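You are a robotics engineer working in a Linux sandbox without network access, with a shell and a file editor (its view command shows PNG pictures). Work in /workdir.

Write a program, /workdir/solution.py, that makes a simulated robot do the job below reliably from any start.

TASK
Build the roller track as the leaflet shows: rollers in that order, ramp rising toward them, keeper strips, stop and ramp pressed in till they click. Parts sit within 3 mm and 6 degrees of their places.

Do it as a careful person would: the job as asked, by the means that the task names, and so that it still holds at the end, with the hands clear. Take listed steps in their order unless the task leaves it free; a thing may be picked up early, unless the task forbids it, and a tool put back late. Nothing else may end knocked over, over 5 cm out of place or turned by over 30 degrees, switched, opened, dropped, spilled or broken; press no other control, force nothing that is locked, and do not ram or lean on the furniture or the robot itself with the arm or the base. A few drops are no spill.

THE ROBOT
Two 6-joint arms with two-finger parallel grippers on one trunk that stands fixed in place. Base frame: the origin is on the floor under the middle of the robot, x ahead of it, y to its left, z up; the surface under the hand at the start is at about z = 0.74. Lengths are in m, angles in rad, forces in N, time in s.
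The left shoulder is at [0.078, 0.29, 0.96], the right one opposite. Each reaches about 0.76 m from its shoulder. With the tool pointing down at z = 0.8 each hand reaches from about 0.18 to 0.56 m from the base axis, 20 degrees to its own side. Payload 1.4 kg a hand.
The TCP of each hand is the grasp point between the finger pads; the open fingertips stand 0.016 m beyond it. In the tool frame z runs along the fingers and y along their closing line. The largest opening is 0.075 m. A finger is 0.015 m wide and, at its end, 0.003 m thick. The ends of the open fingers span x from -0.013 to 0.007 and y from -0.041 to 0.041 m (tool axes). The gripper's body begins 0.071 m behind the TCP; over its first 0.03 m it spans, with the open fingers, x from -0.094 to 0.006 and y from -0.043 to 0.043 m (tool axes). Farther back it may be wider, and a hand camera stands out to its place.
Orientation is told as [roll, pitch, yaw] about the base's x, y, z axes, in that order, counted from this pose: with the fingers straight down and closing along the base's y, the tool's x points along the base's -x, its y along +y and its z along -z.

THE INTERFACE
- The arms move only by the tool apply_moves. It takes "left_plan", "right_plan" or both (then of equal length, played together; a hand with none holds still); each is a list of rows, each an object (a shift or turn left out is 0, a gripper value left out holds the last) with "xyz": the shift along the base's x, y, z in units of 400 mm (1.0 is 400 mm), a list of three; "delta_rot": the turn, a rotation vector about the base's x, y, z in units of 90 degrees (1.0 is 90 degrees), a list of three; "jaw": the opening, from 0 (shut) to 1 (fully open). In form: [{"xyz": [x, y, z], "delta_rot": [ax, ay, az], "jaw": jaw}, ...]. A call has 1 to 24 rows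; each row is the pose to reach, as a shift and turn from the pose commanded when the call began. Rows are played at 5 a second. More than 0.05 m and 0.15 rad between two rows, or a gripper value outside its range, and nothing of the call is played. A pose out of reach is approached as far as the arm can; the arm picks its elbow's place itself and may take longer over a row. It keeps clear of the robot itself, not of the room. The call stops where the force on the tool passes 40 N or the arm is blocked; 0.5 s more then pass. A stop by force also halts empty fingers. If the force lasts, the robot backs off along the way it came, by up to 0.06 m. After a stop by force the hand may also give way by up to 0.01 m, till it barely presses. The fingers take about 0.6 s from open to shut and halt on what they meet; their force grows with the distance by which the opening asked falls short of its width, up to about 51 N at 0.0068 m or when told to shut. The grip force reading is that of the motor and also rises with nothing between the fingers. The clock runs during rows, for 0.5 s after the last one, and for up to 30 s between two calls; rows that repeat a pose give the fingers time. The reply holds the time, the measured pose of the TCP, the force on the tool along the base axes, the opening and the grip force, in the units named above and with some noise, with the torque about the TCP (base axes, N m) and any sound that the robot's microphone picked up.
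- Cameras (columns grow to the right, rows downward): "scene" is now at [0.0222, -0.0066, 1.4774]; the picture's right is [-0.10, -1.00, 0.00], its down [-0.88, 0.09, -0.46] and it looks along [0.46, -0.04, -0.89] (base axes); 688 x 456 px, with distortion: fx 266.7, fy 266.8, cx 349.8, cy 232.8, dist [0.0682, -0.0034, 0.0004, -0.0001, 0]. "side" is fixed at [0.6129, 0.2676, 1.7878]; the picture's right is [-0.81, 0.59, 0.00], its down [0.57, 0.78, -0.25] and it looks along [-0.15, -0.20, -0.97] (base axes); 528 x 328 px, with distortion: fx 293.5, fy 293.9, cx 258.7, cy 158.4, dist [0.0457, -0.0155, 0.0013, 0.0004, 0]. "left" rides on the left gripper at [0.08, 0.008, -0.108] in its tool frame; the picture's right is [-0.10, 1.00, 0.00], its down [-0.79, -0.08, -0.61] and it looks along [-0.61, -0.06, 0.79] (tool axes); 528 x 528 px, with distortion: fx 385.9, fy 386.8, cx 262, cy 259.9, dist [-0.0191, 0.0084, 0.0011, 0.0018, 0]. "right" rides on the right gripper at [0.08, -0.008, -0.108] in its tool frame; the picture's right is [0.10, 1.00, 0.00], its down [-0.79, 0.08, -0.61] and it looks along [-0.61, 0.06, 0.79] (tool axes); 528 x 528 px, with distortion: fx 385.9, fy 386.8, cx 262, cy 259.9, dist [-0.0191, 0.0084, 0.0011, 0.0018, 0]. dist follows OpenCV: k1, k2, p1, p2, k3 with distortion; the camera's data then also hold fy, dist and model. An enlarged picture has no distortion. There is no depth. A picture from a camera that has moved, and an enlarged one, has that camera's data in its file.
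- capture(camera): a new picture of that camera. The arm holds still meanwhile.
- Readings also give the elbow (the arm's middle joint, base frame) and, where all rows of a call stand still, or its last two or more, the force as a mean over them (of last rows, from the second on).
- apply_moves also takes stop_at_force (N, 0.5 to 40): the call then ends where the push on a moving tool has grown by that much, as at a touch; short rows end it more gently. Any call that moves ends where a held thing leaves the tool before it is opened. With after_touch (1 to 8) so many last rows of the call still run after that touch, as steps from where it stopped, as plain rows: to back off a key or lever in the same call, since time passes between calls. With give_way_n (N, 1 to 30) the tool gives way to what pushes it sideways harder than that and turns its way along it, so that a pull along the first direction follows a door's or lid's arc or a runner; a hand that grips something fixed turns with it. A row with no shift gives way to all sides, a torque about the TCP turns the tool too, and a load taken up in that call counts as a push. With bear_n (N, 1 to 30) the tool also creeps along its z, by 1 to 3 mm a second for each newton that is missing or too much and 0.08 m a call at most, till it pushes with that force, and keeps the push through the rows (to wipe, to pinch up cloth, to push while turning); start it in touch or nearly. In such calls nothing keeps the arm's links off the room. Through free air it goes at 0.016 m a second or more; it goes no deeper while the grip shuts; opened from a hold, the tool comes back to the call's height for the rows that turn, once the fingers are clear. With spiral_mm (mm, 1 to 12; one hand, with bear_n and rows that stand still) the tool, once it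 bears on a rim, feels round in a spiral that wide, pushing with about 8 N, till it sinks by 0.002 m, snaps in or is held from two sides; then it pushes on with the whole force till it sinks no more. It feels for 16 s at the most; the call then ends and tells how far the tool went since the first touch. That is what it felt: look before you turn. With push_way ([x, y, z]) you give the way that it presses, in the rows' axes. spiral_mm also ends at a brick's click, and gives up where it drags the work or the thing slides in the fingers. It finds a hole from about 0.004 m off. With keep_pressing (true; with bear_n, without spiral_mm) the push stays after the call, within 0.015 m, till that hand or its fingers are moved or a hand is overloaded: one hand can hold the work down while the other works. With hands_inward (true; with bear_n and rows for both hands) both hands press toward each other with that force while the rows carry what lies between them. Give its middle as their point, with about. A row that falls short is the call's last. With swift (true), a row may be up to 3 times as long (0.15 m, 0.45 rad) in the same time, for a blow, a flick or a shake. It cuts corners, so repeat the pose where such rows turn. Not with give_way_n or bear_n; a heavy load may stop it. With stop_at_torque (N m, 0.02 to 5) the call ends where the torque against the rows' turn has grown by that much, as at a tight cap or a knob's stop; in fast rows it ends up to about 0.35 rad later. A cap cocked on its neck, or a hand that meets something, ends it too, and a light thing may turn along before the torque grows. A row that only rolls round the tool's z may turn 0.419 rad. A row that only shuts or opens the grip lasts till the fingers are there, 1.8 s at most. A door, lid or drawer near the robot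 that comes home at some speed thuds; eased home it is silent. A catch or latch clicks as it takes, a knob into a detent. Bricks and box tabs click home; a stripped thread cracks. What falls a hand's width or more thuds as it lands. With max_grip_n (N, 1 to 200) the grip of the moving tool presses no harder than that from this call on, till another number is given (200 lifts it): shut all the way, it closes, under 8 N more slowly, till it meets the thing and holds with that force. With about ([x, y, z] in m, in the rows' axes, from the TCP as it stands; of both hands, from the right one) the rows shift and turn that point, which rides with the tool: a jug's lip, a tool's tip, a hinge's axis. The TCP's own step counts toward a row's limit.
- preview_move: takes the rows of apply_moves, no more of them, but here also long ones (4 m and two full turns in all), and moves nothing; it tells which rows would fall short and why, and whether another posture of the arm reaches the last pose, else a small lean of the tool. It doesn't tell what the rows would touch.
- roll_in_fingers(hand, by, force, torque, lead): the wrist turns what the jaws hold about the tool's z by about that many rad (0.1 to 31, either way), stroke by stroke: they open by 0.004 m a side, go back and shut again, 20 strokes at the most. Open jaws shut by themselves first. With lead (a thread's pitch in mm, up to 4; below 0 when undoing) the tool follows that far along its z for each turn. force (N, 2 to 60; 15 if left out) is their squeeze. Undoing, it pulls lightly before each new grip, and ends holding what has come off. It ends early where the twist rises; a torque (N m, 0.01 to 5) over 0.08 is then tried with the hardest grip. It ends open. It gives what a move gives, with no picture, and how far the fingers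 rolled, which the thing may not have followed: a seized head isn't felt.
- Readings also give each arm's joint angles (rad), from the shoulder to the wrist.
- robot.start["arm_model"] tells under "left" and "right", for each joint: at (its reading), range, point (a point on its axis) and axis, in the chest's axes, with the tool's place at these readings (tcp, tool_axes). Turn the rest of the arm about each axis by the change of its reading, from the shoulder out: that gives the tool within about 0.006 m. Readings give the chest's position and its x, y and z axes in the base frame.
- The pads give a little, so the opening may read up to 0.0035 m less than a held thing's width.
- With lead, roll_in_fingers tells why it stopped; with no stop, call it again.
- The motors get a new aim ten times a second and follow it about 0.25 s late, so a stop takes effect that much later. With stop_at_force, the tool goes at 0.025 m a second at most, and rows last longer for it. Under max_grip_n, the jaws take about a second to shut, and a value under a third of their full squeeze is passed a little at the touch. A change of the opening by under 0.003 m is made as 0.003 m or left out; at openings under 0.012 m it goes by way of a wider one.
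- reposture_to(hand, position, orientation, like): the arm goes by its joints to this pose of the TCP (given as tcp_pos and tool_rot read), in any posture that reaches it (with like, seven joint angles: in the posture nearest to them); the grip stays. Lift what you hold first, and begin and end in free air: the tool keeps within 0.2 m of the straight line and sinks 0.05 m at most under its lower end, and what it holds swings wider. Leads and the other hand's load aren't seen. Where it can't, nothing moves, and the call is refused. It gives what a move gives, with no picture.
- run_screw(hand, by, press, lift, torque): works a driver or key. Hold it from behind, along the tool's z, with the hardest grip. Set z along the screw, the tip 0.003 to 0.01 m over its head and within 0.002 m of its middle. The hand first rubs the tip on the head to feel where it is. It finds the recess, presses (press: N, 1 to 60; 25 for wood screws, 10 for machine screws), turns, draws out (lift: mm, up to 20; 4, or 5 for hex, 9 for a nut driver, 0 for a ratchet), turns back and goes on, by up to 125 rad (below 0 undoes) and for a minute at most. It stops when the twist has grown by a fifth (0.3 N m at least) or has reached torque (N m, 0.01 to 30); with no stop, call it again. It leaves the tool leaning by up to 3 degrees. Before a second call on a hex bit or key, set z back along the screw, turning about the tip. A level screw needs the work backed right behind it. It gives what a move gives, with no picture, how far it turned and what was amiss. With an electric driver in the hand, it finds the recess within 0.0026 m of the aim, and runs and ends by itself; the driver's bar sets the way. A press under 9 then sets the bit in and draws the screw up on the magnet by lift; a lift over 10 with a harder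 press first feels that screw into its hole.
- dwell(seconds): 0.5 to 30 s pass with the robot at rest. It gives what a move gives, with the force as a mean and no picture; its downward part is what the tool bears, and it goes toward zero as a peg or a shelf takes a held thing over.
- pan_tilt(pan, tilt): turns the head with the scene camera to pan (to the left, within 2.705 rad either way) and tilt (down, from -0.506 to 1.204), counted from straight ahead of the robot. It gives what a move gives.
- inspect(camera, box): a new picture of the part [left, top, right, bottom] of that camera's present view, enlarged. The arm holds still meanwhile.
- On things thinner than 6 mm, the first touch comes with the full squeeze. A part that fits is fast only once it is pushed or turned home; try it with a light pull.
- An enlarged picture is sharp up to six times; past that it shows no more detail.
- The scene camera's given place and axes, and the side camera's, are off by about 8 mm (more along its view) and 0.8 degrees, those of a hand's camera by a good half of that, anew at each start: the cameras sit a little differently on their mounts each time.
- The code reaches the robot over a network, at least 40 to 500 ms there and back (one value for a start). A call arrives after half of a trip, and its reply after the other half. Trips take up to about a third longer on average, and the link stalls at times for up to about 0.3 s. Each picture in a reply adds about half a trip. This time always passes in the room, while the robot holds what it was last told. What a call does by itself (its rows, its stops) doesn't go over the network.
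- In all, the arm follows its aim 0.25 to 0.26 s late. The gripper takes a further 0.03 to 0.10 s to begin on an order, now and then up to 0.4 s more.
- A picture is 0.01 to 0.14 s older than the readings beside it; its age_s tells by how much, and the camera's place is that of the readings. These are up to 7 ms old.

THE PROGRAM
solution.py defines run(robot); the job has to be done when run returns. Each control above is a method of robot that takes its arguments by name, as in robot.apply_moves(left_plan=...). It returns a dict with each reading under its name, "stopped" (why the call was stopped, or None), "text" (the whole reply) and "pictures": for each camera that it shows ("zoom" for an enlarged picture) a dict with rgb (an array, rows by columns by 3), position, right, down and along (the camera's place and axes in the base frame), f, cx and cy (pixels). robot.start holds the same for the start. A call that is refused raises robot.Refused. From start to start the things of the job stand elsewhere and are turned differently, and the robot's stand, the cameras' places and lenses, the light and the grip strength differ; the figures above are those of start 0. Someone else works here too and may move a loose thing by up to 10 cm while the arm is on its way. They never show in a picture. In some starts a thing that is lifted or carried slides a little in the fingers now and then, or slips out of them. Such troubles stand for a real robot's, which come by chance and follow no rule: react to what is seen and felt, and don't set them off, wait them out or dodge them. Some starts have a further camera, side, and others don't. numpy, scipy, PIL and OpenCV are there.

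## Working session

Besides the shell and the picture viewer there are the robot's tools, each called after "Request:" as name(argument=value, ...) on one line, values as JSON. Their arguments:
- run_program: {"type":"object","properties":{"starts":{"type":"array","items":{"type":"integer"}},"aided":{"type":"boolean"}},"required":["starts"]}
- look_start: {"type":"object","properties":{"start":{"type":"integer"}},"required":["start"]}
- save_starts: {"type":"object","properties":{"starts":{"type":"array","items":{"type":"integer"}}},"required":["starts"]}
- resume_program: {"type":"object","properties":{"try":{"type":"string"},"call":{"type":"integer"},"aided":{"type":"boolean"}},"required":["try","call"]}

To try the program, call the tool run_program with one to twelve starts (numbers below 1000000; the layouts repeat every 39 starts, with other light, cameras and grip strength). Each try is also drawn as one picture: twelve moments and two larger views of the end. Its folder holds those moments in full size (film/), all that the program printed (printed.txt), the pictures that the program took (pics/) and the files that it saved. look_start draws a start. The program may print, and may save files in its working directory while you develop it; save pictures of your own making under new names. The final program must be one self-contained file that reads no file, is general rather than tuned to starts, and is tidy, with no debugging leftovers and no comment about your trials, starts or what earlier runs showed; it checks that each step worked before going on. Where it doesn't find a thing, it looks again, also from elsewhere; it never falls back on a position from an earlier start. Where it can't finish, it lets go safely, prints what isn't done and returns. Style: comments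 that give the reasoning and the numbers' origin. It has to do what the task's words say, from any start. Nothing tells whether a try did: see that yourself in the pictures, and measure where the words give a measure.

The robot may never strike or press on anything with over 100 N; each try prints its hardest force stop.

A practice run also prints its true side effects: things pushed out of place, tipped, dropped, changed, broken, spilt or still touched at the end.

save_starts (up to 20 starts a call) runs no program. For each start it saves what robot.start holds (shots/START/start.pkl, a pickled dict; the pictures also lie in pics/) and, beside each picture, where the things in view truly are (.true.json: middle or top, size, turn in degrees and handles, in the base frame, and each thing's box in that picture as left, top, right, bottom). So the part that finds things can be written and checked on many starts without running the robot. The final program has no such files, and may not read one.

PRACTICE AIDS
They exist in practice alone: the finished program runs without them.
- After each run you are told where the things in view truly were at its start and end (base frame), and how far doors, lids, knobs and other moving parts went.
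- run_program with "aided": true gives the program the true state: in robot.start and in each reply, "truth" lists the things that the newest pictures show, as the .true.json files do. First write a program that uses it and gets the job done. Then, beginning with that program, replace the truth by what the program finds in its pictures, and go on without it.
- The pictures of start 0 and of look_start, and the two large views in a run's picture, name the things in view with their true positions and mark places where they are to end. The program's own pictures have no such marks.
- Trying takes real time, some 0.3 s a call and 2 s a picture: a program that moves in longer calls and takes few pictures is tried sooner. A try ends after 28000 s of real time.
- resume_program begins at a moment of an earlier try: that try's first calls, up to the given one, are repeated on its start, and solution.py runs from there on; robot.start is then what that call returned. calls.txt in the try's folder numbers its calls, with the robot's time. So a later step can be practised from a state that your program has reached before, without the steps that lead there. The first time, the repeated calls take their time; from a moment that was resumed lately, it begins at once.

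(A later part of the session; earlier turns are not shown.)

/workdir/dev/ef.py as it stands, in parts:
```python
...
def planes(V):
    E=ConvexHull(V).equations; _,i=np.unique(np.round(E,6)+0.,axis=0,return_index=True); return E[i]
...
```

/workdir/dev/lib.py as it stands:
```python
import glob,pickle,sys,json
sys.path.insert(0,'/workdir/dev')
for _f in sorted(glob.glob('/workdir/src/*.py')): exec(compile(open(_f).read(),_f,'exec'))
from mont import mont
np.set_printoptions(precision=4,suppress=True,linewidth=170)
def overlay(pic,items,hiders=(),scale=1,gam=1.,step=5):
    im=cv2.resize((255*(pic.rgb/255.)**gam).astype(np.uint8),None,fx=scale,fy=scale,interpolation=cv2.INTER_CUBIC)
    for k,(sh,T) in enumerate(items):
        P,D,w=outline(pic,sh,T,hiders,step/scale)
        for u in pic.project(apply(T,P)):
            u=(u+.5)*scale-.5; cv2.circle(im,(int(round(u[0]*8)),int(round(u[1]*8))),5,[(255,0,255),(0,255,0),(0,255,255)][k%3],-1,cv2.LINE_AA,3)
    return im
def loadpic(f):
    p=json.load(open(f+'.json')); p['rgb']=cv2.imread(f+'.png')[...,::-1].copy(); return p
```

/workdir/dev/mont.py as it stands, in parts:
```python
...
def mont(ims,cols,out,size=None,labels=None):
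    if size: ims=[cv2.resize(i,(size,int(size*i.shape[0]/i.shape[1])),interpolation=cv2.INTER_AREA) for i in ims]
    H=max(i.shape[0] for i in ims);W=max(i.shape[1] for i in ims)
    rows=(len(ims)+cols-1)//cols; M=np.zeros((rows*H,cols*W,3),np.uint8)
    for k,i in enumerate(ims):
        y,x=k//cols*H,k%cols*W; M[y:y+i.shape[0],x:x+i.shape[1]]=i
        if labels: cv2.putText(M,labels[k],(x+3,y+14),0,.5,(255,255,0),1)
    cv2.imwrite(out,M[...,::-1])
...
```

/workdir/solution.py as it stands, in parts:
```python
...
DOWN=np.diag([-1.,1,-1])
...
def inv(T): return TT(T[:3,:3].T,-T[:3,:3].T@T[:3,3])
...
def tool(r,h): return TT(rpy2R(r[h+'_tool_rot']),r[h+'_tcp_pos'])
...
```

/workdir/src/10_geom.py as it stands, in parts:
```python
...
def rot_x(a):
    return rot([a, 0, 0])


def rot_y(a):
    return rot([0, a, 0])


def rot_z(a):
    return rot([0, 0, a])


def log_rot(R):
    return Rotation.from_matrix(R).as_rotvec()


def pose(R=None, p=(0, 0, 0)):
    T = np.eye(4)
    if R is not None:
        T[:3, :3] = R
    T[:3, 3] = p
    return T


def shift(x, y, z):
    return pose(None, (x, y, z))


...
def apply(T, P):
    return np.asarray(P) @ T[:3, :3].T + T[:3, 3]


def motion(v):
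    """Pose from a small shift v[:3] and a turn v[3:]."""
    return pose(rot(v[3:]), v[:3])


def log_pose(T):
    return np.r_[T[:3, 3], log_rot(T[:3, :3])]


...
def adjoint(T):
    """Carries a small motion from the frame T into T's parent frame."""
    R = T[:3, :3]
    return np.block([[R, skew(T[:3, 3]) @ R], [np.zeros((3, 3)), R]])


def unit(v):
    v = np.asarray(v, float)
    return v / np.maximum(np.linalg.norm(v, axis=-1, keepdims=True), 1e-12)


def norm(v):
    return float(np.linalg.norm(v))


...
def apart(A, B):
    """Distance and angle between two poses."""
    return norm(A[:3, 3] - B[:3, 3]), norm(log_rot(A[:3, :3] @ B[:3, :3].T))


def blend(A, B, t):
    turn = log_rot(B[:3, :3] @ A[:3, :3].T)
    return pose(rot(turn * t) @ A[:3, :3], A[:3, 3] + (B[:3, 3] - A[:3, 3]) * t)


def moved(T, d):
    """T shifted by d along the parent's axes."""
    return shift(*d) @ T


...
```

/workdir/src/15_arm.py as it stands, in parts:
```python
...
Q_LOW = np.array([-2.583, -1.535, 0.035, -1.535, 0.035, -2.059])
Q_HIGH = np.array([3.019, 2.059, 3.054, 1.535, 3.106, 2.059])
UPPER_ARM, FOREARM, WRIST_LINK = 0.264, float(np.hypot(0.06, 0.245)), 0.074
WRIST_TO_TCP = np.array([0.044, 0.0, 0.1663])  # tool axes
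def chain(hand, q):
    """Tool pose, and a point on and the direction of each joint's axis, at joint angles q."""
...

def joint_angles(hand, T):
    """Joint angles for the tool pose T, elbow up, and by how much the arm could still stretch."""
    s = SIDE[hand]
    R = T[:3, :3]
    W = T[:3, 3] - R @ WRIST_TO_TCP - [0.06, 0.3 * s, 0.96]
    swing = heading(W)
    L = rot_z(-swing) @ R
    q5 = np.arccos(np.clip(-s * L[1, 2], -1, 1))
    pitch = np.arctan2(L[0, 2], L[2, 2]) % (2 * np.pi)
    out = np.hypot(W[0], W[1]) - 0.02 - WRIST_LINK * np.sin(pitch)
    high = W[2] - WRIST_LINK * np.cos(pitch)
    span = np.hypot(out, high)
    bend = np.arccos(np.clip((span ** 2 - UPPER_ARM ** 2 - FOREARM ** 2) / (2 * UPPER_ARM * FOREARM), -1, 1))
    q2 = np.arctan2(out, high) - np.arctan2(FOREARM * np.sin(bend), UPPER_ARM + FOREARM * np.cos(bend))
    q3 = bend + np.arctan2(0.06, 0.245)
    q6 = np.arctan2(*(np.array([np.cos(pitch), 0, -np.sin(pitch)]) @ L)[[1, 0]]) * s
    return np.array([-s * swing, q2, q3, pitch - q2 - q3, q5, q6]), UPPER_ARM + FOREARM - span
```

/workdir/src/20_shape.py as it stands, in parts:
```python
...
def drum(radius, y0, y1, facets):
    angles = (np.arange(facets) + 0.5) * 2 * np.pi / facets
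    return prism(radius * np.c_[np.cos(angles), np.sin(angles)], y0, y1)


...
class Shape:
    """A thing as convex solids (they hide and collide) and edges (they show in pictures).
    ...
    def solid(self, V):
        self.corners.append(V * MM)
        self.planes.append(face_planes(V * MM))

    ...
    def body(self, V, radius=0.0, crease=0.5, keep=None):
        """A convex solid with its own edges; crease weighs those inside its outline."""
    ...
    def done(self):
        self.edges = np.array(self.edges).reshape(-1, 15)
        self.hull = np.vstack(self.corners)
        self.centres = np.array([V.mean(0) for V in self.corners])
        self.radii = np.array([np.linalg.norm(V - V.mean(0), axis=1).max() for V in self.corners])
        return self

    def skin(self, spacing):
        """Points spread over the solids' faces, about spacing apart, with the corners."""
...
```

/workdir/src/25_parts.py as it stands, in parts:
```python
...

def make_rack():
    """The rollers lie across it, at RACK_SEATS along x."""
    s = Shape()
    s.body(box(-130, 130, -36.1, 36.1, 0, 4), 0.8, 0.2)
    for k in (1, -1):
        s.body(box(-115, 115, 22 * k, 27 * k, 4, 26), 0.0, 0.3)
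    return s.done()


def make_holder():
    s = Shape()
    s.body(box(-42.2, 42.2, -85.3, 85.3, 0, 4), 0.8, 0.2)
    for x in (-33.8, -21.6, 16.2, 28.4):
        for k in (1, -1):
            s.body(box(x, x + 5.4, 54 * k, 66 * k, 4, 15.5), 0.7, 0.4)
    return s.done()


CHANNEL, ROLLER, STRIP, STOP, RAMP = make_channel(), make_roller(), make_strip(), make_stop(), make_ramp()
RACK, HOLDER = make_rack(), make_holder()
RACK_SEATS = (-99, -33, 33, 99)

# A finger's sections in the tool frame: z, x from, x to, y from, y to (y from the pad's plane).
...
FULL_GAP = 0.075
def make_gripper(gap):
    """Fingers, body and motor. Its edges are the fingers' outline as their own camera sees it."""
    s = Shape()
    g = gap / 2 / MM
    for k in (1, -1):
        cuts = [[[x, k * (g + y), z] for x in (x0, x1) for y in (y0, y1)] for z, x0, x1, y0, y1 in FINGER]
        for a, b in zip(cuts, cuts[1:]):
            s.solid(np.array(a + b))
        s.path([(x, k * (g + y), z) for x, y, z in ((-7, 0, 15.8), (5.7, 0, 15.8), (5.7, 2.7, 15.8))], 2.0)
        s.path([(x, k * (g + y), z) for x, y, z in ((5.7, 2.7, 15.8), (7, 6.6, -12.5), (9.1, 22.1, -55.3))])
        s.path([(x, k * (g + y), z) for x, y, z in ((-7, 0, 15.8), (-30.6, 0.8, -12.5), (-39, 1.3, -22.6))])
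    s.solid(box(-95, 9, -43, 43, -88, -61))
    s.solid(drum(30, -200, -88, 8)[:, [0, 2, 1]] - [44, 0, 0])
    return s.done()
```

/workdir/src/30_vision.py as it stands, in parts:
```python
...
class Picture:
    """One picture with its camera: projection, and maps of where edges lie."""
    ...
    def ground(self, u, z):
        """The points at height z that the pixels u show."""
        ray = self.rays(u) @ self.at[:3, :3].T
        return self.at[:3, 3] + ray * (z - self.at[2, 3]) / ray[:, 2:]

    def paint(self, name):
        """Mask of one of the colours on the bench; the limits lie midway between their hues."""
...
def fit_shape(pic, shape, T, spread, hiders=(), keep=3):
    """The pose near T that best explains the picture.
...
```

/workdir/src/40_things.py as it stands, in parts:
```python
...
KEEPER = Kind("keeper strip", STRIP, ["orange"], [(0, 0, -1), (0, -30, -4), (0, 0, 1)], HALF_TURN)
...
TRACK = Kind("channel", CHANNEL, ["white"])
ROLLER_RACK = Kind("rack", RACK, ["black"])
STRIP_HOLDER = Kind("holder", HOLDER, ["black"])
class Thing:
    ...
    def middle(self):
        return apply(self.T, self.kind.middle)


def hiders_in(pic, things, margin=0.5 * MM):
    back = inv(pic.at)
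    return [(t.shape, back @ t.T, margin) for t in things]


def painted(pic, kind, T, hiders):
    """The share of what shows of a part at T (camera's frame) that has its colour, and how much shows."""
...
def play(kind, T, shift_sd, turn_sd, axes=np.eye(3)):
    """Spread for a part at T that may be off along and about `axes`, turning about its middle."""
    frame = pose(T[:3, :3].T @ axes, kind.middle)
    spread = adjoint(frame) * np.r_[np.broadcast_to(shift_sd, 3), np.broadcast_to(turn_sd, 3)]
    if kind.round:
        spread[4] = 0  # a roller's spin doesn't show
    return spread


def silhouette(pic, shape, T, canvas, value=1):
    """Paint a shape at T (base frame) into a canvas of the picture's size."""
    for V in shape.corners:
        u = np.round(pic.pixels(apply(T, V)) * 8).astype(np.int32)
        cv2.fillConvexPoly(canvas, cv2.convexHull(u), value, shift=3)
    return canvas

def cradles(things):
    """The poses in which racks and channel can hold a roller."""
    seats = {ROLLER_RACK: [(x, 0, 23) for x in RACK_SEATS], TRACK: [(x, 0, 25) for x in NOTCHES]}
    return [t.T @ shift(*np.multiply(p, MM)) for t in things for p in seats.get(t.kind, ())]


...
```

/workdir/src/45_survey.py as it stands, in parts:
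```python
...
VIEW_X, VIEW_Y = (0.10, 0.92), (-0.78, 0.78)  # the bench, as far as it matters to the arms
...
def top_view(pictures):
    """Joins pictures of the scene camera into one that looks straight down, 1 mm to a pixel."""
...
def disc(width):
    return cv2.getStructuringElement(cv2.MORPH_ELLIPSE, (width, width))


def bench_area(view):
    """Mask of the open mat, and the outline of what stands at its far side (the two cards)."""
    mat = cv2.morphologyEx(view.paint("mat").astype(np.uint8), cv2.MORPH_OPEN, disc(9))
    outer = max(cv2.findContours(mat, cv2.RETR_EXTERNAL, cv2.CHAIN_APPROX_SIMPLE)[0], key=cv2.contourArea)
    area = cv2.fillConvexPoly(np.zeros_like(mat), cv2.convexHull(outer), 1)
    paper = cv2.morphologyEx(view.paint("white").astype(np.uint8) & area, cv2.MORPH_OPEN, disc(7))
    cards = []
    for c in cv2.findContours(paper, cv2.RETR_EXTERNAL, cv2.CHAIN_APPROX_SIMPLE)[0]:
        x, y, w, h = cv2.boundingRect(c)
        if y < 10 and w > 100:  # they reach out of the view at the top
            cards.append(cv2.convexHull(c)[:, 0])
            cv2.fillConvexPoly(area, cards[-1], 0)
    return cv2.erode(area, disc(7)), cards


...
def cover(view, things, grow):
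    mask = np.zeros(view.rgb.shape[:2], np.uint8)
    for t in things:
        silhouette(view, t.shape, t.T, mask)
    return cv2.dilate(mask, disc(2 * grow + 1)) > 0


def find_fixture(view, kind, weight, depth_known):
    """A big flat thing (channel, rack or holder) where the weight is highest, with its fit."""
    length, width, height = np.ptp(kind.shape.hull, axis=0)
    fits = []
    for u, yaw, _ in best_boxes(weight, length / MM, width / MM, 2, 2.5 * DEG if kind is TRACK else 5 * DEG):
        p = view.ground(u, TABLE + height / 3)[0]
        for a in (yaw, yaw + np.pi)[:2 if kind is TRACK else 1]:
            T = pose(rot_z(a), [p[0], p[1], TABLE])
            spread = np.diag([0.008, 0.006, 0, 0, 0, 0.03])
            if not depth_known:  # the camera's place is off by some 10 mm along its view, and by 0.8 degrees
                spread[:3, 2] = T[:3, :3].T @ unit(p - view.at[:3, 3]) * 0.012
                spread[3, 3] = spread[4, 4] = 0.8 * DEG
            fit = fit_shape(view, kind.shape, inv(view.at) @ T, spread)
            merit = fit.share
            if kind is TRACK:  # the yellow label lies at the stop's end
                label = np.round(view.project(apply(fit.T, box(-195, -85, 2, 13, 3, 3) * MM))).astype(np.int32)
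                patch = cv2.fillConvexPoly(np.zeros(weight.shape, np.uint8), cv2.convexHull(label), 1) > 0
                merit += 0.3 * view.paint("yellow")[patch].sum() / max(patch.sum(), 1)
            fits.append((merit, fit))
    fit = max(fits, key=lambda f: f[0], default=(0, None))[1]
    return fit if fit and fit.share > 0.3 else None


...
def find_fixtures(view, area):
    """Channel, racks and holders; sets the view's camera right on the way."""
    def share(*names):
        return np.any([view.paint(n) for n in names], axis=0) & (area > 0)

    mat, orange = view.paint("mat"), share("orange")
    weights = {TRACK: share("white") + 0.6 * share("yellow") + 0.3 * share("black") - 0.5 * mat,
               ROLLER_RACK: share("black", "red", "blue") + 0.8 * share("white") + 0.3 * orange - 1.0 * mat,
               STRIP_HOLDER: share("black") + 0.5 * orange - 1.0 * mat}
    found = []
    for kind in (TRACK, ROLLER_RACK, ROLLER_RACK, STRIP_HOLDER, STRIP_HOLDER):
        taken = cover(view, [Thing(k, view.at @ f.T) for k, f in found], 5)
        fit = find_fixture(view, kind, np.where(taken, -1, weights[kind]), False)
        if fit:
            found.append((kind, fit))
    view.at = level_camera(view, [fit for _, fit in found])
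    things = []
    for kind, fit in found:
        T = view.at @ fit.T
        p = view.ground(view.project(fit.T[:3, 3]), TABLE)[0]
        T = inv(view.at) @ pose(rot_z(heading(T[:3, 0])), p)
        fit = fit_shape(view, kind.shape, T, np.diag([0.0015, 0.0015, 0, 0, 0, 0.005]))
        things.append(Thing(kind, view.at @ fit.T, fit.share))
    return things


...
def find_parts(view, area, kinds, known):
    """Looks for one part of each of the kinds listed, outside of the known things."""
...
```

View /tmp/m.png

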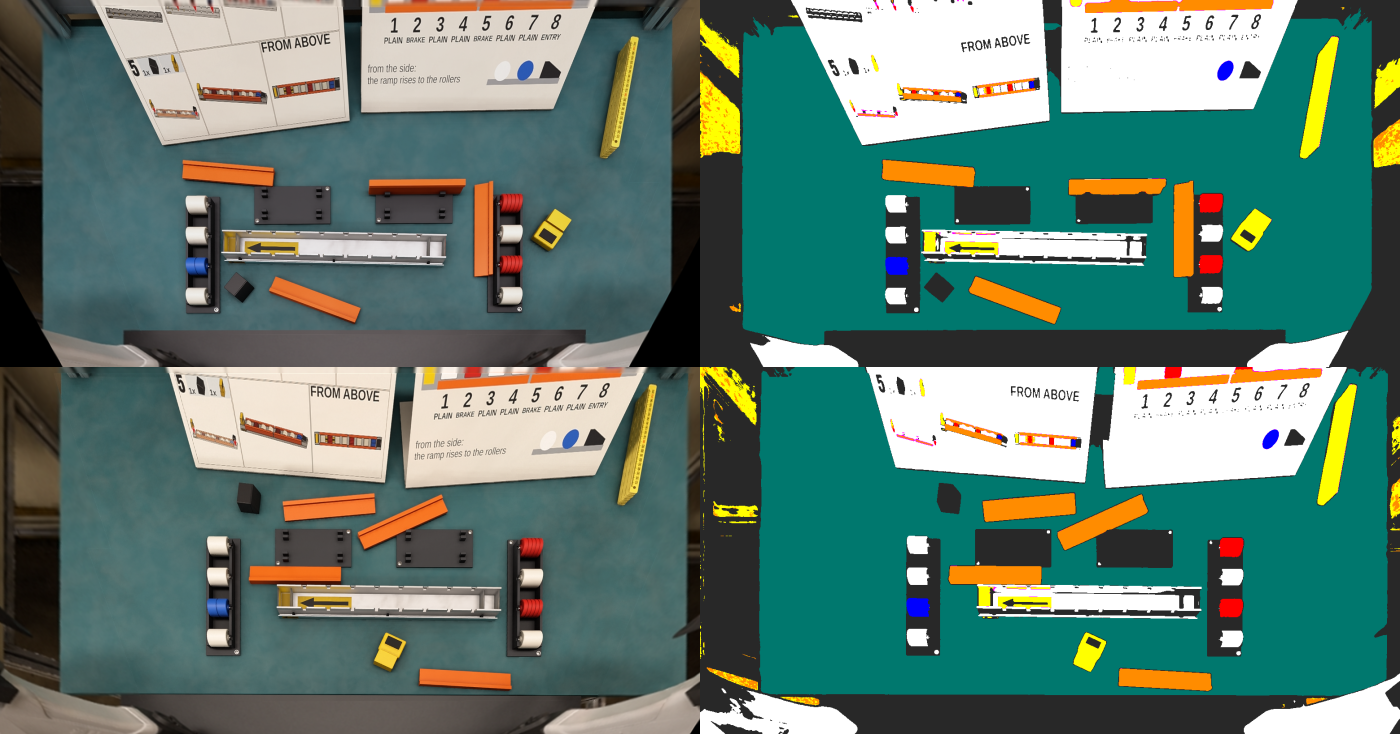

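```bash
cd /workdir && python3 - <<'E'
s=open('src/25_parts.py').read()
a=s.index('def make_rack():'); b=s.index('def make_holder():')
s=s[:a]+'''RACK_SEATS = [(x, 0, 23) for x in (-99, -33, 33, 99)]
HOLDER_SLOTS = (-25, 25)


def make_rack(full):
    """The rollers lie across it."""
    s = Shape()
    s.body(box(-130, 130, -36.1, 36.1, 0, 4), 0.8, 0.2)
    for k in (1, -1):
        s.body(box(-115, 115, 22 * k, 27 * k, 4, 26), 0.0, 0.3)
    for seat in RACK_SEATS * full:
        s.body(drum(18.08, -20, 20, 24) + seat, 1.0, 0.2)
    return s.done()


'''+s[b:]
s=s.replace('''    for x in (-33.8, -21.6, 16.2, 28.4):
        for k in (1, -1):
            s.body(box(x, x + 5.4, 54 * k, 66 * k, 4, 15.5), 0.7, 0.4)''','''    for x in HOLDER_SLOTS:
        for j, k in ((1, 1), (1, -1), (-1, 1), (-1, -1)):
            s.body(box(x + 3.4 * j, x + 8.8 * j, 54 * k, 66 * k, 4, 15.5), 0.7, 0.4)''')
s=s.replace('''RACK, HOLDER = make_rack(), make_holder()
RACK_SEATS = (-99, -33, 33, 99)
''','''RACK, FULL_RACK, HOLDER = make_rack(False), make_rack(True), make_holder()
''')
s=s.replace('''    s.solid(drum(30, -200, -88, 8)[:, [0, 2, 1]] - [44, 0, 0])
''','''    s.solid(drum(32, -200, -88, 8)[:, [0, 2, 1]] - [44, 0, 0])
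    s.solid(box(9, 108, -22, 22, -140, -98))  # the camera on its rod
''').replace('"""Fingers, body and motor. Its','"""Fingers, body, motor and camera. Its')
open('src/25_parts.py','w').write(s)

s=open('src/40_things.py').read()
s=s.replace('''seats = {ROLLER_RACK: [(x, 0, 23) for x in RACK_SEATS], TRACK''','''seats = {ROLLER_RACK: RACK_SEATS, TRACK''')
s=s.replace('''    if kind.round:
        for seat in cradles(others):
            if norm(middle + ray * (seat[2, 3] - middle[2]) - seat[:3, 3]) < 0.006:
                return seat
''','''    if kind.round:
        for seat in cradles(others):
            if norm(middle + ray * (seat[2, 3] - middle[2]) - seat[:3, 3]) < 0.006:
                return seat
    if kind is KEEPER and T[2, 2] > 0.97:
        for slot in [t.T @ pose(rot_z(np.pi / 2), (x * MM, 0, 4 * MM))
                     for t in others if t.kind is STRIP_HOLDER for x in HOLDER_SLOTS]:
            along, across, _ = apply(inv(slot), T[:3, 3] + ray * (slot[2, 3] - T[2, 3]))
            if abs(across) < 0.004 and abs(along) < 0.035 and abs(T[:3, 0] @ slot[:3, 1]) < 0.05:
                return slot @ shift(along, 0, 0)
''')
open('src/40_things.py','w').write(s)

s=open('src/45_survey.py').read()
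s=s.replace('view.paint("white").astype(np.uint8) & area, cv2.MORPH_OPEN','view.paint("white").astype(np.uint8), cv2.MORPH_OPEN')
s=s.replace('''def find_fixture(view, kind, weight, depth_known):
    """A big flat thing (channel, rack or holder) where the weight is highest, with its fit."""
    length, width, height = np.ptp(kind.shape.hull, axis=0)''','''def at_first(kind):
    """A fixture's shape before the work begins."""
    return FULL_RACK if kind is ROLLER_RACK else kind.shape


def find_fixture(view, kind, weight, depth_known):
    """A big flat thing (channel, rack or holder) where the weight is highest, with its fit."""
    length, width, height = np.ptp(kind.shape.hull, axis=0)''')
s=s.replace("fit = fit_shape(view, kind.shape, inv(view.at) @ T, spread)\n            merit","fit = fit_shape(view, at_first(kind), inv(view.at) @ T, spread)\n            merit")
s=s.replace("fit = fit_shape(view, kind.shape, T, np.diag([0.0015","fit = fit_shape(view, at_first(kind), T, np.diag([0.0015")
open('src/45_survey.py','w').write(s)

s=open('src/15_arm.py').read()
a=s.index('def joint_angles(hand, T):')
s=s[:a]+'''def joint_angles(hand, T):
    """Joint angles for the tool poses T (..., 4, 4), elbow up, and how far the arm could still stretch."""
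    s = SIDE[hand]
    R = T[..., :3, :3]
    W = T[..., :3, 3] - R @ WRIST_TO_TCP - [0.06, 0.3 * s, 0.96]
    swing = np.arctan2(W[..., 1], W[..., 0])
    c, n = np.cos(swing)[..., None], np.sin(swing)[..., None]
    outward, sideways, upward = c * R[..., 0, :] + n * R[..., 1, :], c * R[..., 1, :] - n * R[..., 0, :], R[..., 2, :]
    q5 = np.arccos(np.clip(-s * sideways[..., 2], -1, 1))
    pitch = np.arctan2(outward[..., 2], upward[..., 2]) % (2 * np.pi)
    out = np.hypot(W[..., 0], W[..., 1]) - 0.02 - WRIST_LINK * np.sin(pitch)
    high = W[..., 2] - WRIST_LINK * np.cos(pitch)
    span = np.hypot(out, high)
    bend = np.arccos(np.clip((span ** 2 - UPPER_ARM ** 2 - FOREARM ** 2) / (2 * UPPER_ARM * FOREARM), -1, 1))
    q2 = np.arctan2(out, high) - np.arctan2(FOREARM * np.sin(bend), UPPER_ARM + FOREARM * np.cos(bend))
    q3 = bend + np.arctan2(0.06, 0.245)
    across = np.cos(pitch)[..., None] * outward - np.sin(pitch)[..., None] * upward
    q6 = s * np.arctan2(across[..., 1], across[..., 0])
    return np.stack([-s * swing, q2, q3, pitch - q2 - q3, q5, q6], -1), UPPER_ARM + FOREARM - span


def gravity_torques(hand, q):
    """The joints' loads (N m) under guessed link masses; only their trend with posture matters."""
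    T, P, A = chain(hand, q)
    masses = np.array([0, 1.2, 1.0, 0.4, 0.35, 0.8])
    centres = np.vstack([P[0], (P[1:4] + P[2:5]) / 2, P[4], apply(T, [-0.03, 0, -0.09])])
    return np.array([np.cross(masses[i:] @ (centres[i:] - P[i]), -9.81 * UP) @ A[i] for i in range(6)])
'''
open('src/15_arm.py','w').write(s)
E
cat > src/50_terrain.py <<'E'


# ---------------------------------------------------------------- room to move

GRID = (round(np.ptp(VIEW_X) / MM), round(np.ptp(VIEW_Y) / MM))  # rows and columns, 1 mm each
MARGINS = np.array([1, 2, 3, 5, 8]) * MM
TALL = 0.3  # the cards' and the folding rule's height


def cell(P):
    """Row and column of the height maps for points of the base frame."""
    return tuple(np.clip(((limits[1] - P[..., k]) / MM + 0.5).astype(np.int32), 0, GRID[k] - 1)
                 for k, limits in enumerate((VIEW_X, VIEW_Y)))


def raise_to(heights, shape, T):
    """Raises a height map to the top of a shape."""
    for V, E in zip(shape.corners, shape.planes):
        V, N = apply(T, V), E[:, :3] @ T[:3, :3].T
        d = E[:, 3] - N @ T[:3, 3]
        rows, cols = cell(V)
        r0, c0 = rows.min(), cols.min()
        patch = heights[r0:rows.max() + 1, c0:cols.max() + 1]
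        corners = np.c_[cols - c0, rows - r0].astype(np.int32)
        r, c = np.nonzero(cv2.fillConvexPoly(np.zeros(patch.shape, np.uint8), cv2.convexHull(corners), 1))
        xy = np.c_[VIEW_X[1] - (r + r0) * MM, VIEW_Y[1] - (c + c0) * MM]
        roof = N[:, 2] > 0.2
        top = np.min(-(xy @ N[roof, :2].T + d[roof]) / N[roof, 2], axis=1, initial=V[:, 2].max())
        patch[r, c] = np.maximum(patch[r, c], top)
    return heights


def tall_things(view, area, cards, things):
    """Height map of the cards, which lean back, and of whatever else stands on the far half of the mat."""
    paper = np.zeros_like(area)
    for card in cards:
        cv2.fillConvexPoly(paper, card, 1)
    other = cv2.morphologyEx((area & ~view.paint("mat") & ~cover(view, things, 8)).astype(np.uint8),
                             cv2.MORPH_OPEN, disc(7))
    other[round((VIEW_X[1] - 0.45) / MM):] = 0
    heights = np.maximum(other * TALL, np.minimum(4 * MM * cv2.distanceTransform(paper, cv2.DIST_L2, 3), TALL))
    rows, cols = np.indices((2, 2)).reshape(2, -1) * 800
    places = view.ground(np.c_[cols, rows], TABLE)
    warp = cv2.getPerspectiveTransform(np.c_[cols, rows].astype(np.float32),
                                       ((np.array([VIEW_Y[1], VIEW_X[1]]) - places[:, 1::-1]) / MM).astype(np.float32))
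    heights = cv2.warpPerspective(heights.astype(np.float32), warp, GRID[::-1], flags=cv2.INTER_NEAREST)
    return np.where(heights > 0, heights + TABLE, 0).astype(np.float32)


class Terrain:
    """Heights of what is on the mat, grown by each of the MARGINS. A hand that is clear of a
    height map is clear of it on the whole way straight down, too."""

    def __init__(self, tall, things):
        heights = tall.copy()
        for t in things:
            raise_to(heights, t.shape, t.T)
        self.maps = np.stack([cv2.dilate(heights, disc(2 * round(m / MM) + 1)) + 0.6 * m for m in MARGINS], -1)

    def room(self, P):
        """How many of the MARGINS each point keeps."""
        return (P[..., 2:] > self.maps[cell(P)]).sum(-1)

    def shortfall(self, P):
        """How far points must rise to be clear of the mat and of things, by the widest margin."""
        return float(np.max(np.maximum(self.maps[cell(P) + (-1,)], TABLE) - P[..., 2]))


def gripper_points():
    """Points on the +y finger, from its pad's plane, dense near its tip; and on the rest of the hand."""
    shut = make_gripper(0.0)
    rest, finger = Shape(), Shape()
    for V in shut.corners:
        (finger if V[:, 1].min() >= 0 else rest if V[:, 1].max() > 0 else Shape()).solid(V / MM)
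    fine, coarse = finger.done().skin(0.002), finger.skin(0.006)
    return np.vstack([fine[fine[:, 2] > 0.004], coarse[coarse[:, 2] <= 0.004]]), rest.done().skin(0.012)


FINGER_POINTS, BODY_POINTS = gripper_points()


def finger_points(gap):
    one = FINGER_POINTS + np.multiply.outer(np.asarray(gap) / 2, [0, 1, 0])[..., None, :]
    return np.concatenate([one, one * [1, -1, 1]], -2)


def hand_points(gap):
    return np.vstack([finger_points(gap), BODY_POINTS])
E
cat > src/55_arm.py <<'E'


# ---------------------------------------------------------------- an arm

# The hand cameras as the pictures' data place them on the tool.
MOUNTS = {"left": pose(rot([-0.4963, -0.5476, 1.6021]), [0.08, 0.0077, -0.107]),
          "right": pose(rot([-0.5335, -0.4839, 1.4159]), [0.08, -0.0079, -0.1075])}
# What may be off between readings and truth, as standard deviations: the shoulder's place and
# turn, the joints' zeros, their give under load (rad per N m, about GIVE), the camera's mount.
GIVE = np.array([0, 0.001, 0.002, 0.01, 0.015, 0.005])
ARM_DOUBT = np.r_[np.array([12, 8, 6]) * MM, np.array([0.8, 1.2, 0.8]) * DEG, np.array([0.7, 1.3, 1.3, 3.5, 2, 2.5]) * DEG,
                  0.4 * GIVE + [0, 0.0005, 0.0005, 0.002, 0.002, 0.002], np.array([2.3, 2.3, 5.4]) * MM, [0.45 * DEG] * 3]
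LAG = np.array([0.005, 0.012, 0.010, 0.007, 0.007, 0.007])  # rad by which friction holds each joint back
RUN_UP = 0.025  # a fine move ends by sinking this far


class Stopped(Exception):
    """A move met something that it should not have met."""


class Link:
    """The robot, and its newest readings."""

    def __init__(self, robot):
        self.robot, self.last = robot, robot.start

    def call(self, control, **arguments):
        self.last = getattr(self.robot, control)(**arguments)
        return self.last

    def picture(self, camera, part=None):
        if part is None:
            return Picture(self.robot.capture(camera=camera)["pictures"][camera], camera)
        return Picture(self.robot.inspect(camera=camera, box=[int(b) for b in part])["pictures"]["zoom"], camera)


class Arm:
    """Poses named T are true ones, in the frame of the survey; q and aim are as the robot counts them."""

    def __init__(self, link, hand):
        self.link, self.hand = link, hand
        self.aim = self.reading
        self.fault = np.zeros(len(ARM_DOUBT))
        self.doubt = np.diag(ARM_DOUBT ** 2)
        self.lag = LAG.copy()
        self.shoulder = shift(0.06, 0.3 * SIDE[hand], 0.96)
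        self.held = self.grip = None  # the part in the fingers, and its pose in the tool's frame

    def read(self, name):
        return np.array(self.link.last[f"{self.hand}_{name}"], float)

    @property
    def reading(self):
        roll, pitch, yaw = self.read("tool_rot")
        return pose(rot_z(yaw) @ rot_y(pitch) @ rot_x(roll) @ DOWN, self.read("tcp_pos"))

    @property
    def q(self):
        return joint_angles(self.hand, self.reading)[0]

    @property
    def gap(self):
        return float(self.read("finger_gap"))

    @property
    def base(self):
        return self.shoulder @ motion(self.fault[:6]) @ inv(self.shoulder)

    @property
    def mount(self):
        return MOUNTS[self.hand] @ motion(self.fault[18:])

    @property
    def T(self):
        return self.tool_at(self.q)

    def bend(self, q):
        """By how much the links' angles differ from the motors'."""
        return self.fault[6:12] + (GIVE + self.fault[12:18]) * gravity_torques(self.hand, q)

    def tool_at(self, q):
        return self.base @ chain(self.hand, q + self.bend(q))[0]

    def angles_for(self, T):
        links = joint_angles(self.hand, inv(self.base) @ T)[0]
        return links - self.bend(links - self.bend(links))

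    def leeway(self, T):
        """How far (rad) the poses T (..., 4, 4) keep the arm from its joints' ends and from full stretch."""
        links, slack = joint_angles(self.hand, inv(self.base) @ T)
        q = links - self.bend(np.array([0, 1.0, 1.0, 0.9, 1.57, 0]))
        straight = np.minimum(q[..., 2], links[..., 2]) - np.arctan2(0.06, 0.245) - 0.12
        return np.where(slack > 0, np.minimum(np.minimum(q - Q_LOW, Q_HIGH - q).min(-1), straight), -1)

    def camera_slopes(self, q):
        """The camera's pose, and its small motions (own frame) by each fault and by each joint."""
        T, P, A = chain(self.hand, q + self.bend(q))
        camera = T @ self.mount
        joints = adjoint(inv(camera)) @ np.vstack([np.cross(P, A).T, A.T])
        camera = self.base @ camera
        base = adjoint(inv(camera) @ self.base @ self.shoulder)
        return camera, np.hstack([base, joints, joints * gravity_torques(self.hand, q), np.eye(6)]), joints

    def look(self, part=None):
        """A picture of the hand's camera, placed by the arm's model."""
        pic = self.link.picture(self.hand, part)
        pic.q = self.q
        pic.at = self.tool_at(pic.q) @ self.mount
        return pic

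    def play(self, aims, jaw=None, may_stop=False, **options):
        """Goes through the aims, with rows put in where two lie too far apart for one step."""
        rows = []
        for a, b in zip([self.aim] + aims, aims):
            far, turn = apart(a, b)
            n = int(max(far / 0.04, turn / 0.13)) + 1
            rows += [blend(a, b, (i + 1) / n) for i in range(n)]
        while rows:
            now, rows = rows[:20], rows[20:]
            plan = [{"xyz": list((T - self.aim)[:3, 3] / 0.4),
                     "delta_rot": list(log_rot(T[:3, :3] @ self.aim[:3, :3].T) / (np.pi / 2))} for T in now]
            if jaw is not None:
                for row in plan:
                    row["jaw"] = float(np.clip(jaw / FULL_GAP, 0, 1))
            reply = self.link.call("apply_moves", **{self.hand + "_plan": plan}, **options)
            self.aim = now[-1]
            if reply["stopped"]:
                self.aim = self.reading  # near enough: fine moves go by the readings
                if not may_stop:
                    raise Stopped(reply["stopped"])
                break
        return self.link.last

    def aim_for(self, T, lead=0.0):
        return chain(self.hand, self.angles_for(T) + lead)[0]

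    def fingers(self, gap, **options):
        self.play([self.aim] * 4, gap, **options)

    def nudge(self, d, steps=1, **options):
        """A straight move from the present aim."""
        return self.play([moved(self.aim, np.multiply(d, (i + 1) / steps)) for i in range(steps)], **options)

    def way_to(self, goal):
        """Poses from here to the goal: the wrist goes straight, its joints turn evenly."""
        ends = [self.T, goal]
        wrists = [apply(T, -WRIST_TO_TCP) for T in ends]
        qa, qb = [joint_angles(self.hand, inv(self.base) @ T)[0] for T in ends]
        n = int(max(apart(*ends)[0] / 0.025, np.abs(qb - qa).max() / 0.08)) + 1
        way = []
        for t in np.linspace(0, 1, n + 1):
            R = (self.base @ chain(self.hand, qa + (qb - qa) * t)[0])[:3, :3]
            way.append(pose(R, wrists[0] + (wrists[1] - wrists[0]) * t + R @ WRIST_TO_TCP))
        return way

    def travel(self, goal, terrain, clear=0.015, jaw=None):
        """Goes to the goal, no higher than keeps the hand and its load clear of everything."""
        points = hand_points(max(self.gap, jaw or 0))[::2]
        if self.held:
            points = np.vstack([points, apply(self.grip, self.held.kind.skin[::3])])
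        way = self.way_to(goal)
        heights = np.array([T[2, 3] + max(0.0, terrain.shortfall(apply(T, points)) + clear) for T in way])
        heights = np.max([np.pad(heights, 2, "edge")[k:k + len(way)] for k in range(5)], axis=0)
        heights = np.minimum(np.maximum.accumulate(heights), np.maximum.accumulate(heights[::-1])[::-1])
        way = [moved(T, (z - T[2, 3]) * UP) for T, z in zip(way, heights)]
        if self.leeway(np.array(way[1:])).min() < -0.1:
            raise Stopped("no way within reach")
        # The arm cuts corners, so it rests a row at the top of the lift and before sinking.
        aims = [self.aim_for(T) for T in way[:1] + way + way[-1:] + [goal]]
        self.play(aims[:2])
        self.play(aims[2:], jaw)

    def settle(self, T, within=0.0004, point=np.zeros(3), tries=6):
        """Brings a point of the tool to where it lies with the tool at T.

        Friction and play leave each joint on the side it came from, so every joint comes
        from a set side, the last stretch is straight down, and what the readings then
        miss is added to the next try's aim.
        """
        q = self.angles_for(T)
        above = self.angles_for(moved(T, RUN_UP * UP))
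        side = np.where(q - above < -0.002, -1, 1)
        lead = side * self.lag
        for attempt in range(tries):
            back = above - 4 * side * LAG * [1, 0, 1, 0, 1, 1]
            way = [above, back, back, (back + above) / 2, above] + list(np.linspace(above, q, 5)[1:]) + [q]
            self.play([chain(self.hand, a + lead)[0] for a in way])
            miss = apply(T, point) - apply(self.T, point)
            if norm(miss * [1, 1, 0.4]) < within * (1 + 0.15 * attempt) and apart(T, self.T)[1] < 12 * within:
                break
            lead = lead + (q - self.q) * (0.9 if attempt == 0 else 0.5)
        self.lag = np.clip(0.7 * self.lag + 0.3 * side * lead, 0, 2 * LAG)
        return attempt, miss
E
cat > src/60_calibration.py <<'E'


# ---------------------------------------------------------------- where the hands truly are

def compound(things):
    """Several things as one shape, in the base frame."""
    s = Shape()
    for t in things:
        E, R = t.shape.edges, t.T[:3, :3]
        s.edges += list(np.c_[apply(t.T, E[:, :3]), apply(t.T, E[:, 3:6]), E[:, 6:9] @ R.T, E[:, 9:12] @ R.T, E[:, 12:]])
        for V in t.shape.corners:
            s.solid(apply(t.T, V) / MM)
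    return s.done()


def root(covariance):
    """A spread (standard motions as columns) with this covariance."""
    return np.linalg.cholesky(covariance + 1e-12 * np.eye(len(covariance)))


def own_hand(arm):
    """The gripper as a hider in its own camera's pictures."""
    fingers = make_gripper(arm.gap)
    del fingers.planes[-1]  # the camera itself
    return fingers, inv(arm.mount), 1.5 * MM


def view_pose(arm, R, point, distance, pixel=(262, 170)):
    """The tool pose of orientation R whose camera has the point at that pixel (above the fingers)."""
    ray = unit([(pixel[0] - 262) / 386, (pixel[1] - 260) / 386, 1])
    return pose(R, point - R @ apply(arm.mount, ray * distance))


class Calibration:
    """The readings are off by up to 25 mm and 7 degrees. This fits each arm's faults, and small
    corrections to the fixtures' places, to what the hand cameras see of the fixtures."""

    def __init__(self, arms, fixtures):
        self.arms, self.fixtures = arms, fixtures
        self.first = [t.T for t in fixtures]
        self.sights = []  # arm, joint angles, fixture's index (None: the fingers), fit
        self.prior = np.r_[ARM_DOUBT, ARM_DOUBT, [0.001, 0.001, 0.2 * DEG] * len(fixtures)]
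        self.x = np.zeros(len(self.prior))

    def solve(self):
        n = len(ARM_DOUBT)
        for _ in range(4):
            H, g = np.diag(self.prior ** -2), -self.x / self.prior ** 2
            for arm, q, k, fit in self.sights:
                J, own = np.zeros((6, len(self.x))), slice(n * self.arms.index(arm), n * (self.arms.index(arm) + 1))
                back = adjoint(inv(fit.T))
                noise = np.linalg.inv(fit.info + np.eye(6) / 0.05 ** 2)
                if k is None:
                    expected = inv(arm.mount)
                    J[:, own][:, 18:] = -back
                else:
                    camera, faults, joints = arm.camera_slopes(q)
                    expected = inv(camera) @ self.fixtures[k].T
                    J[:, own] = -back @ faults
                    J[[0, 1, 5], 2 * n + 3 * k + np.arange(3)] = 1
                    joints = back @ joints * 0.001  # each joint's play
                    noise += joints @ joints.T + np.diag([0.2 * MM] * 3 + [0.001] * 3) ** 2
                miss, W = log_pose(inv(expected) @ fit.T), np.linalg.inv(noise)
                W /= 1 + miss @ W @ miss / 40 * (len(self.sights) > 12)  # a wrong fit counts for little
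                H, g = H + J.T @ W @ J, g + J.T @ W @ miss
            self.x += np.linalg.solve(H, g)
            for i, arm in enumerate(self.arms):
                arm.fault = self.x[n * i:n * i + n].copy()
                arm.doubt = np.linalg.inv(H)[n * i:n * i + n, n * i:n * i + n]
            for t, T, (x, y, yaw) in zip(self.fixtures, self.first, self.x[2 * n:].reshape(-1, 3)):
                t.T = T @ pose(rot_z(yaw), (x, y, 0))

    def see_fingers(self, arm):
        pic = arm.look()
        spread = adjoint(arm.mount) @ root(arm.doubt[18:, 18:] + np.diag([0.0005] * 3 + [0.002] * 3) ** 2)
        fingers = own_hand(arm)[0]
        fit = fit_shape(pic, fingers, inv(arm.mount), spread)
        if fit.share > 0.5:
            self.sights.append((arm, None, None, fit))
            self.solve()
        return fit.share

    def see_fixtures(self, arm, pic, parts):
        """Finds the whole bench in the picture, then each fixture on its own."""
        camera, faults, joints = arm.camera_slopes(pic.q)
        hand = pic.hand
        rollers = [t for t in parts if t.kind.round]
        pic.at = camera
        doubt = faults @ arm.doubt @ faults.T + joints @ joints.T * 0.002 ** 2
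        bench = fit_shape(pic, compound(self.fixtures + rollers), inv(camera), adjoint(camera) @ root(doubt), [hand], 6)
        if bench.share < 0.42:
            return bench.share, []
        pic.at = inv(bench.T)
        shares = []
        for k, t in enumerate(self.fixtures):
            hiders = [hand] + hiders_in(pic, [u for u in self.fixtures + parts if u is not t], 1.5 * MM)
            spread = np.diag([0.0015] * 3 + [0.5 * DEG] * 3)
            fit = fit_shape(pic, t.shape, bench.T @ t.T, spread, hiders)
            shares.append((round(float(fit.share), 2), int(fit.seen)))
            if fit.share > 0.55 and fit.seen > 500:
                self.sights.append((arm, pic.q, k, fit))
        self.solve()
        return bench.share, shares
E
cat > dev/build.sh <<'E'
#!/bin/bash
# build.sh [experiment.py]: src/* (+ experiment, which may redefine run) -> solution.py
cd /workdir; cat src/*.py > solution.py
for f in "$@"; do printf '\n\n' >> solution.py; cat $f >> solution.py; done
python3 -c "import ast;ast.parse(open('solution.py').read())"
E
chmod +x dev/build.sh
python3 dev/t_survey.py 1 3 7 21 29 > /tmp/a.txt & python3 dev/t_survey.py 28 11 32 36 37; wait; cat /tmp/a.txt
```

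```text
== start 28 t 0.4 2.0 3.7 cards 3 fix [0.83, 0.81, 0.76, 0.67, 0.63] parts 14
   keeper strip  sc 0.58 err [ 7.6  1.1 -1.5] tilt 65/0 xaxis [ 0.04 -1.   -0.06] yaw -88/-90
== start 11 t 0.3 1.9 3.8 cards 4 fix [0.84, 0.85, 0.73, 0.76, 0.68] parts 14
   keeper strip  sc 0.56 err [-2.4  1.   2.2] tilt 82/90 xaxis [-0.08  1.   -0.  ] yaw 94/94
== start 32 t 0.3 1.9 3.7 cards 2 fix [0.83, 0.84, 0.78, 0.68, 0.65] parts 14
== start 36 t 0.3 1.8 3.7 cards 2 fix [0.86, 0.84, 0.76, 0.81, 0.76] parts 14
   keeper strip  sc 0.86 err [-1.4  1.5  2.1] tilt 86/82 xaxis [0.29 0.96 0.02] yaw 72/72
== start 37 t 0.3 1.9 3.4 cards 2 fix [0.84, 0.84, 0.85, 0.8, 0.69] parts 14
   keeper strip  sc 0.82 err [0.1 0.4 1.8] tilt 69/74 xaxis [ 1. -0.  0.] yaw -0/0
   keeper strip  sc 0.65 err [ 0.5  1.3 -1.2] tilt 81/90 xaxis [ 0.1  1.  -0. ] yaw 84/85
== start 1 t 0.4 1.9 3.7 cards 2 fix [0.84, 0.85, 0.78, 0.75, 0.71] parts 14
== start 3 t 0.3 1.9 3.6 cards 2 fix [0.82, 0.84, 0.8, 0.82, 0.76] parts 14
== start 7 t 0.3 1.9 3.8 cards 2 fix [0.84, 0.83, 0.79, 0.64, 0.58] parts 14
   keeper strip  sc 0.60 err [ 9.6  1.9 -2.9] tilt 69/0 xaxis [ 0.07 -1.   -0.07] yaw -87/-90
   white roller  sc 0.39 err [ 0.2 -0.5  0. ] tilt 0/11 xaxis [1.   0.01 0.  ] yaw 0/0
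== start 21 t 0.3 1.8 3.7 cards 4 fix [0.81, 0.83, 0.71, 0.77, 0.7] parts 14
   keeper strip  sc 0.60 err [-1.1 -0.5  1.6] tilt 81/90 xaxis [-0.41  0.91 -0.  ] yaw 115/115
== start 29 t 0.3 1.8 3.8 cards 2 fix [0.85, 0.82, 0.73, 0.85, 0.6] parts 13
```

```bash
cd /workdir && cat > /tmp/t.py <<'E'
exec(open('/workdir/dev/layouts.py').read().split("if __name__")[0])
_g=grounded
def grounded(kind,T,eye,others):
    r=_g(kind,T,eye,others)
    if kind is KEEPER and T[2,2]>.9: print('   stand',T[:3,3],np.round(T[2,:3],3),'->',r[:3,3])
    return r
_j=judge
def judge(pic,kind,fit,h):
    r=_j(pic,kind,fit,h); T=pic.at@fit.T
    if T[2,2]>.9: print('      share %.2f paint %.2f strain %.1f'%(fit.share,painted(pic,kind,fit.T,h)[0],fit.strain))
    return r
ims=[]
for s in (7,29):
    L=pickle.load(open(f'runs/009_start{s}/log.pkl','rb'))
    view=top_view([Picture(l['pic'],'scene') for l in L[:7]]); area,cards=bench_area(view)
    fx=find_fixtures(view,area); P=find_parts(view,area,[KEEPER]*4,fx); print([(np.round(p.middle,3),round(p.score,2)) for p in P])
    im=overlay(view,[(t.shape,inv(view.at)@t.T) for t in P],gam=.7,scale=2,step=6); ims.append(im[350:950,900:2300])
mont(ims,1,'/tmp/m.png')
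E
python3 /tmp/t.py
```

```text
   stand [0.6851 0.0833 0.74  ] [ 0.001 -0.032  0.999] -> [0.6849 0.0833 0.7402]
      share 0.49 paint 0.91 strain 0.3
   stand [0.6857 0.085  0.74  ] [ 0.046 -0.046  0.998] -> [0.6813 0.0844 0.7448]
      share 0.49 paint 0.91 strain 1.7
   stand [0.6855 0.0853 0.74  ] [-0.001  0.026  1.   ] -> [0.6853 0.0853 0.7402]
      share 0.46 paint 0.92 strain 0.2
   stand [0.6856 0.0849 0.74  ] [-0.046  0.044  0.998] -> [0.6812 0.0843 0.7448]
      share 0.49 paint 0.91 strain 1.9
   stand [ 0.6773 -0.2913  0.74  ] [-0.002 -0.006  1.   ] -> [ 0.6771 -0.2912  0.7402]
      share 0.66 paint 0.92 strain 0.0
   stand [ 0.6772 -0.2922  0.74  ] [-0.043 -0.009  0.999] -> [ 0.6732 -0.2905  0.7444]
      share 0.66 paint 0.92 strain 0.9
   stand [ 0.6773 -0.2914  0.74  ] [0.002 0.006 1.   ] -> [ 0.6771 -0.2913  0.7402]
      share 0.64 paint 0.93 strain 0.1
   stand [ 0.6772 -0.2923  0.74  ] [0.044 0.009 0.999] -> [ 0.6731 -0.2904  0.7445]
      share 0.65 paint 0.92 strain 1.0
   stand [0.633  0.1884 0.74  ] [ 0.004 -0.005  1.   ] -> [0.6321 0.1874 0.744 ]
      share 0.53 paint 0.91 strain 2.5
   stand [0.6334 0.1885 0.74  ] [ 0.018 -0.016  1.   ] -> [0.6321 0.1875 0.744 ]
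      share 0.60 paint 0.86 strain 11.7
   stand [0.633  0.1884 0.74  ] [-0.004  0.005  1.   ] -> [0.6321 0.1874 0.744 ]
      share 0.53 paint 0.91 strain 2.6
   stand [0.6335 0.1885 0.74  ] [-0.018  0.019  1.   ] -> [0.6321 0.1875 0.744 ]
      share 0.60 paint 0.86 strain 11.6
   stand [ 0.635  -0.0835  0.74  ] [-0.002 -0.004  1.   ] -> [ 0.6332 -0.0831  0.744 ]
      share 0.89 paint 0.90 strain 5.4
   stand [ 0.6352 -0.0836  0.74  ] [-0.01 -0.01  1.  ] -> [ 0.6332 -0.0831  0.744 ]
      share 0.61 paint 0.91 strain 4.3
   stand [ 0.635  -0.0835  0.74  ] [0.002 0.004 1.   ] -> [ 0.6332 -0.0831  0.744 ]
      share 0.89 paint 0.90 strain 5.4
   stand [ 0.6352 -0.0836  0.74  ] [0.01 0.01 1.  ] -> [ 0.6332 -0.0831  0.744 ]
      share 0.61 paint 0.91 strain 4.3
[(array([0.701, 0.084, 0.745]), np.float64(0.73)), (array([ 0.689, -0.295,  0.745]), np.float64(0.68)), (array([0.64 , 0.189, 0.76 ]), np.float64(0.6)), (array([ 0.632, -0.083,  0.763]), np.float64(0.72))]
   stand [0.5322 0.2034 0.74  ] [0.005 0.02  1.   ] -> [0.5297 0.2024 0.7436]
      share 0.65 paint 0.76 strain 0.1
   stand [0.5324 0.2034 0.74  ] [0.013 0.081 0.997] -> [0.5299 0.2024 0.7436]
      share 0.66 paint 0.77 strain 1.3
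   stand [0.5322 0.2034 0.74  ] [-0.005 -0.02   1.   ] -> [0.5297 0.2024 0.7436]
      share 0.64 paint 0.77 strain 0.1
   stand [0.5325 0.2059 0.74  ] [-0.013 -0.104  0.995] -> [0.53   0.2049 0.7436]
      share 0.66 paint 0.72 strain 1.4
   stand [0.2987 0.1329 0.74  ] [-0.    0.02  1.  ] -> [0.2986 0.1329 0.7401]
      share 0.61 paint 0.98 strain 0.1
   stand [0.2939 0.1366 0.74  ] [ 0.064 -0.181  0.981] -> [0.2914 0.1353 0.7469]
      share 0.79 paint 0.91 strain 1.6
   stand [0.2987 0.1329 0.74  ] [ 0.001 -0.02   1.   ] -> [0.2986 0.1328 0.7401]
      share 0.60 paint 0.96 strain 0.1
   stand [0.2939 0.1366 0.74  ] [-0.063  0.181  0.981] -> [0.2914 0.1353 0.7469]
      share 0.79 paint 0.90 strain 1.6
   stand [ 0.5957 -0.229   0.74  ] [-0.006 -0.008  1.   ] -> [ 0.5915 -0.2277  0.744 ]
      share 0.87 paint 0.95 strain 3.5
   stand [ 0.596  -0.2292  0.74  ] [-0.02  -0.017  1.   ] -> [ 0.5915 -0.2279  0.744 ]
      share 0.91 paint 0.97 strain 2.4
   stand [ 0.5957 -0.229   0.74  ] [0.006 0.008 1.   ] -> [ 0.5915 -0.2277  0.744 ]
      share 0.87 paint 0.95 strain 3.5
   stand [ 0.5959 -0.2292  0.74  ] [0.021 0.017 1.   ] -> [ 0.5915 -0.2279  0.744 ]
      share 0.91 paint 0.97 strain 2.4
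   stand [ 0.6442 -0.2293  0.74  ] [-0.004 -0.011  1.   ] -> [ 0.6415 -0.2281  0.744 ]
      share 0.84 paint 0.89 strain 3.5
   stand [ 0.6446 -0.2293  0.74  ] [-0.021 -0.022  1.   ] -> [ 0.6415 -0.2281  0.744 ]
      share 0.88 paint 0.90 strain 2.3
   stand [ 0.6442 -0.2293  0.74  ] [0.005 0.011 1.   ] -> [ 0.6415 -0.228   0.744 ]
      share 0.84 paint 0.89 strain 3.4
   stand [ 0.6446 -0.2294  0.74  ] [0.018 0.021 1.   ] -> [ 0.6415 -0.2281  0.744 ]
      share 0.88 paint 0.90 strain 2.3
[(array([0.541, 0.191, 0.748]), np.float64(0.76)), (array([0.31 , 0.134, 0.745]), np.float64(0.85)), (array([ 0.592, -0.228,  0.763]), np.float64(0.82)), (array([ 0.641, -0.228,  0.763]), np.float64(0.68))]
```

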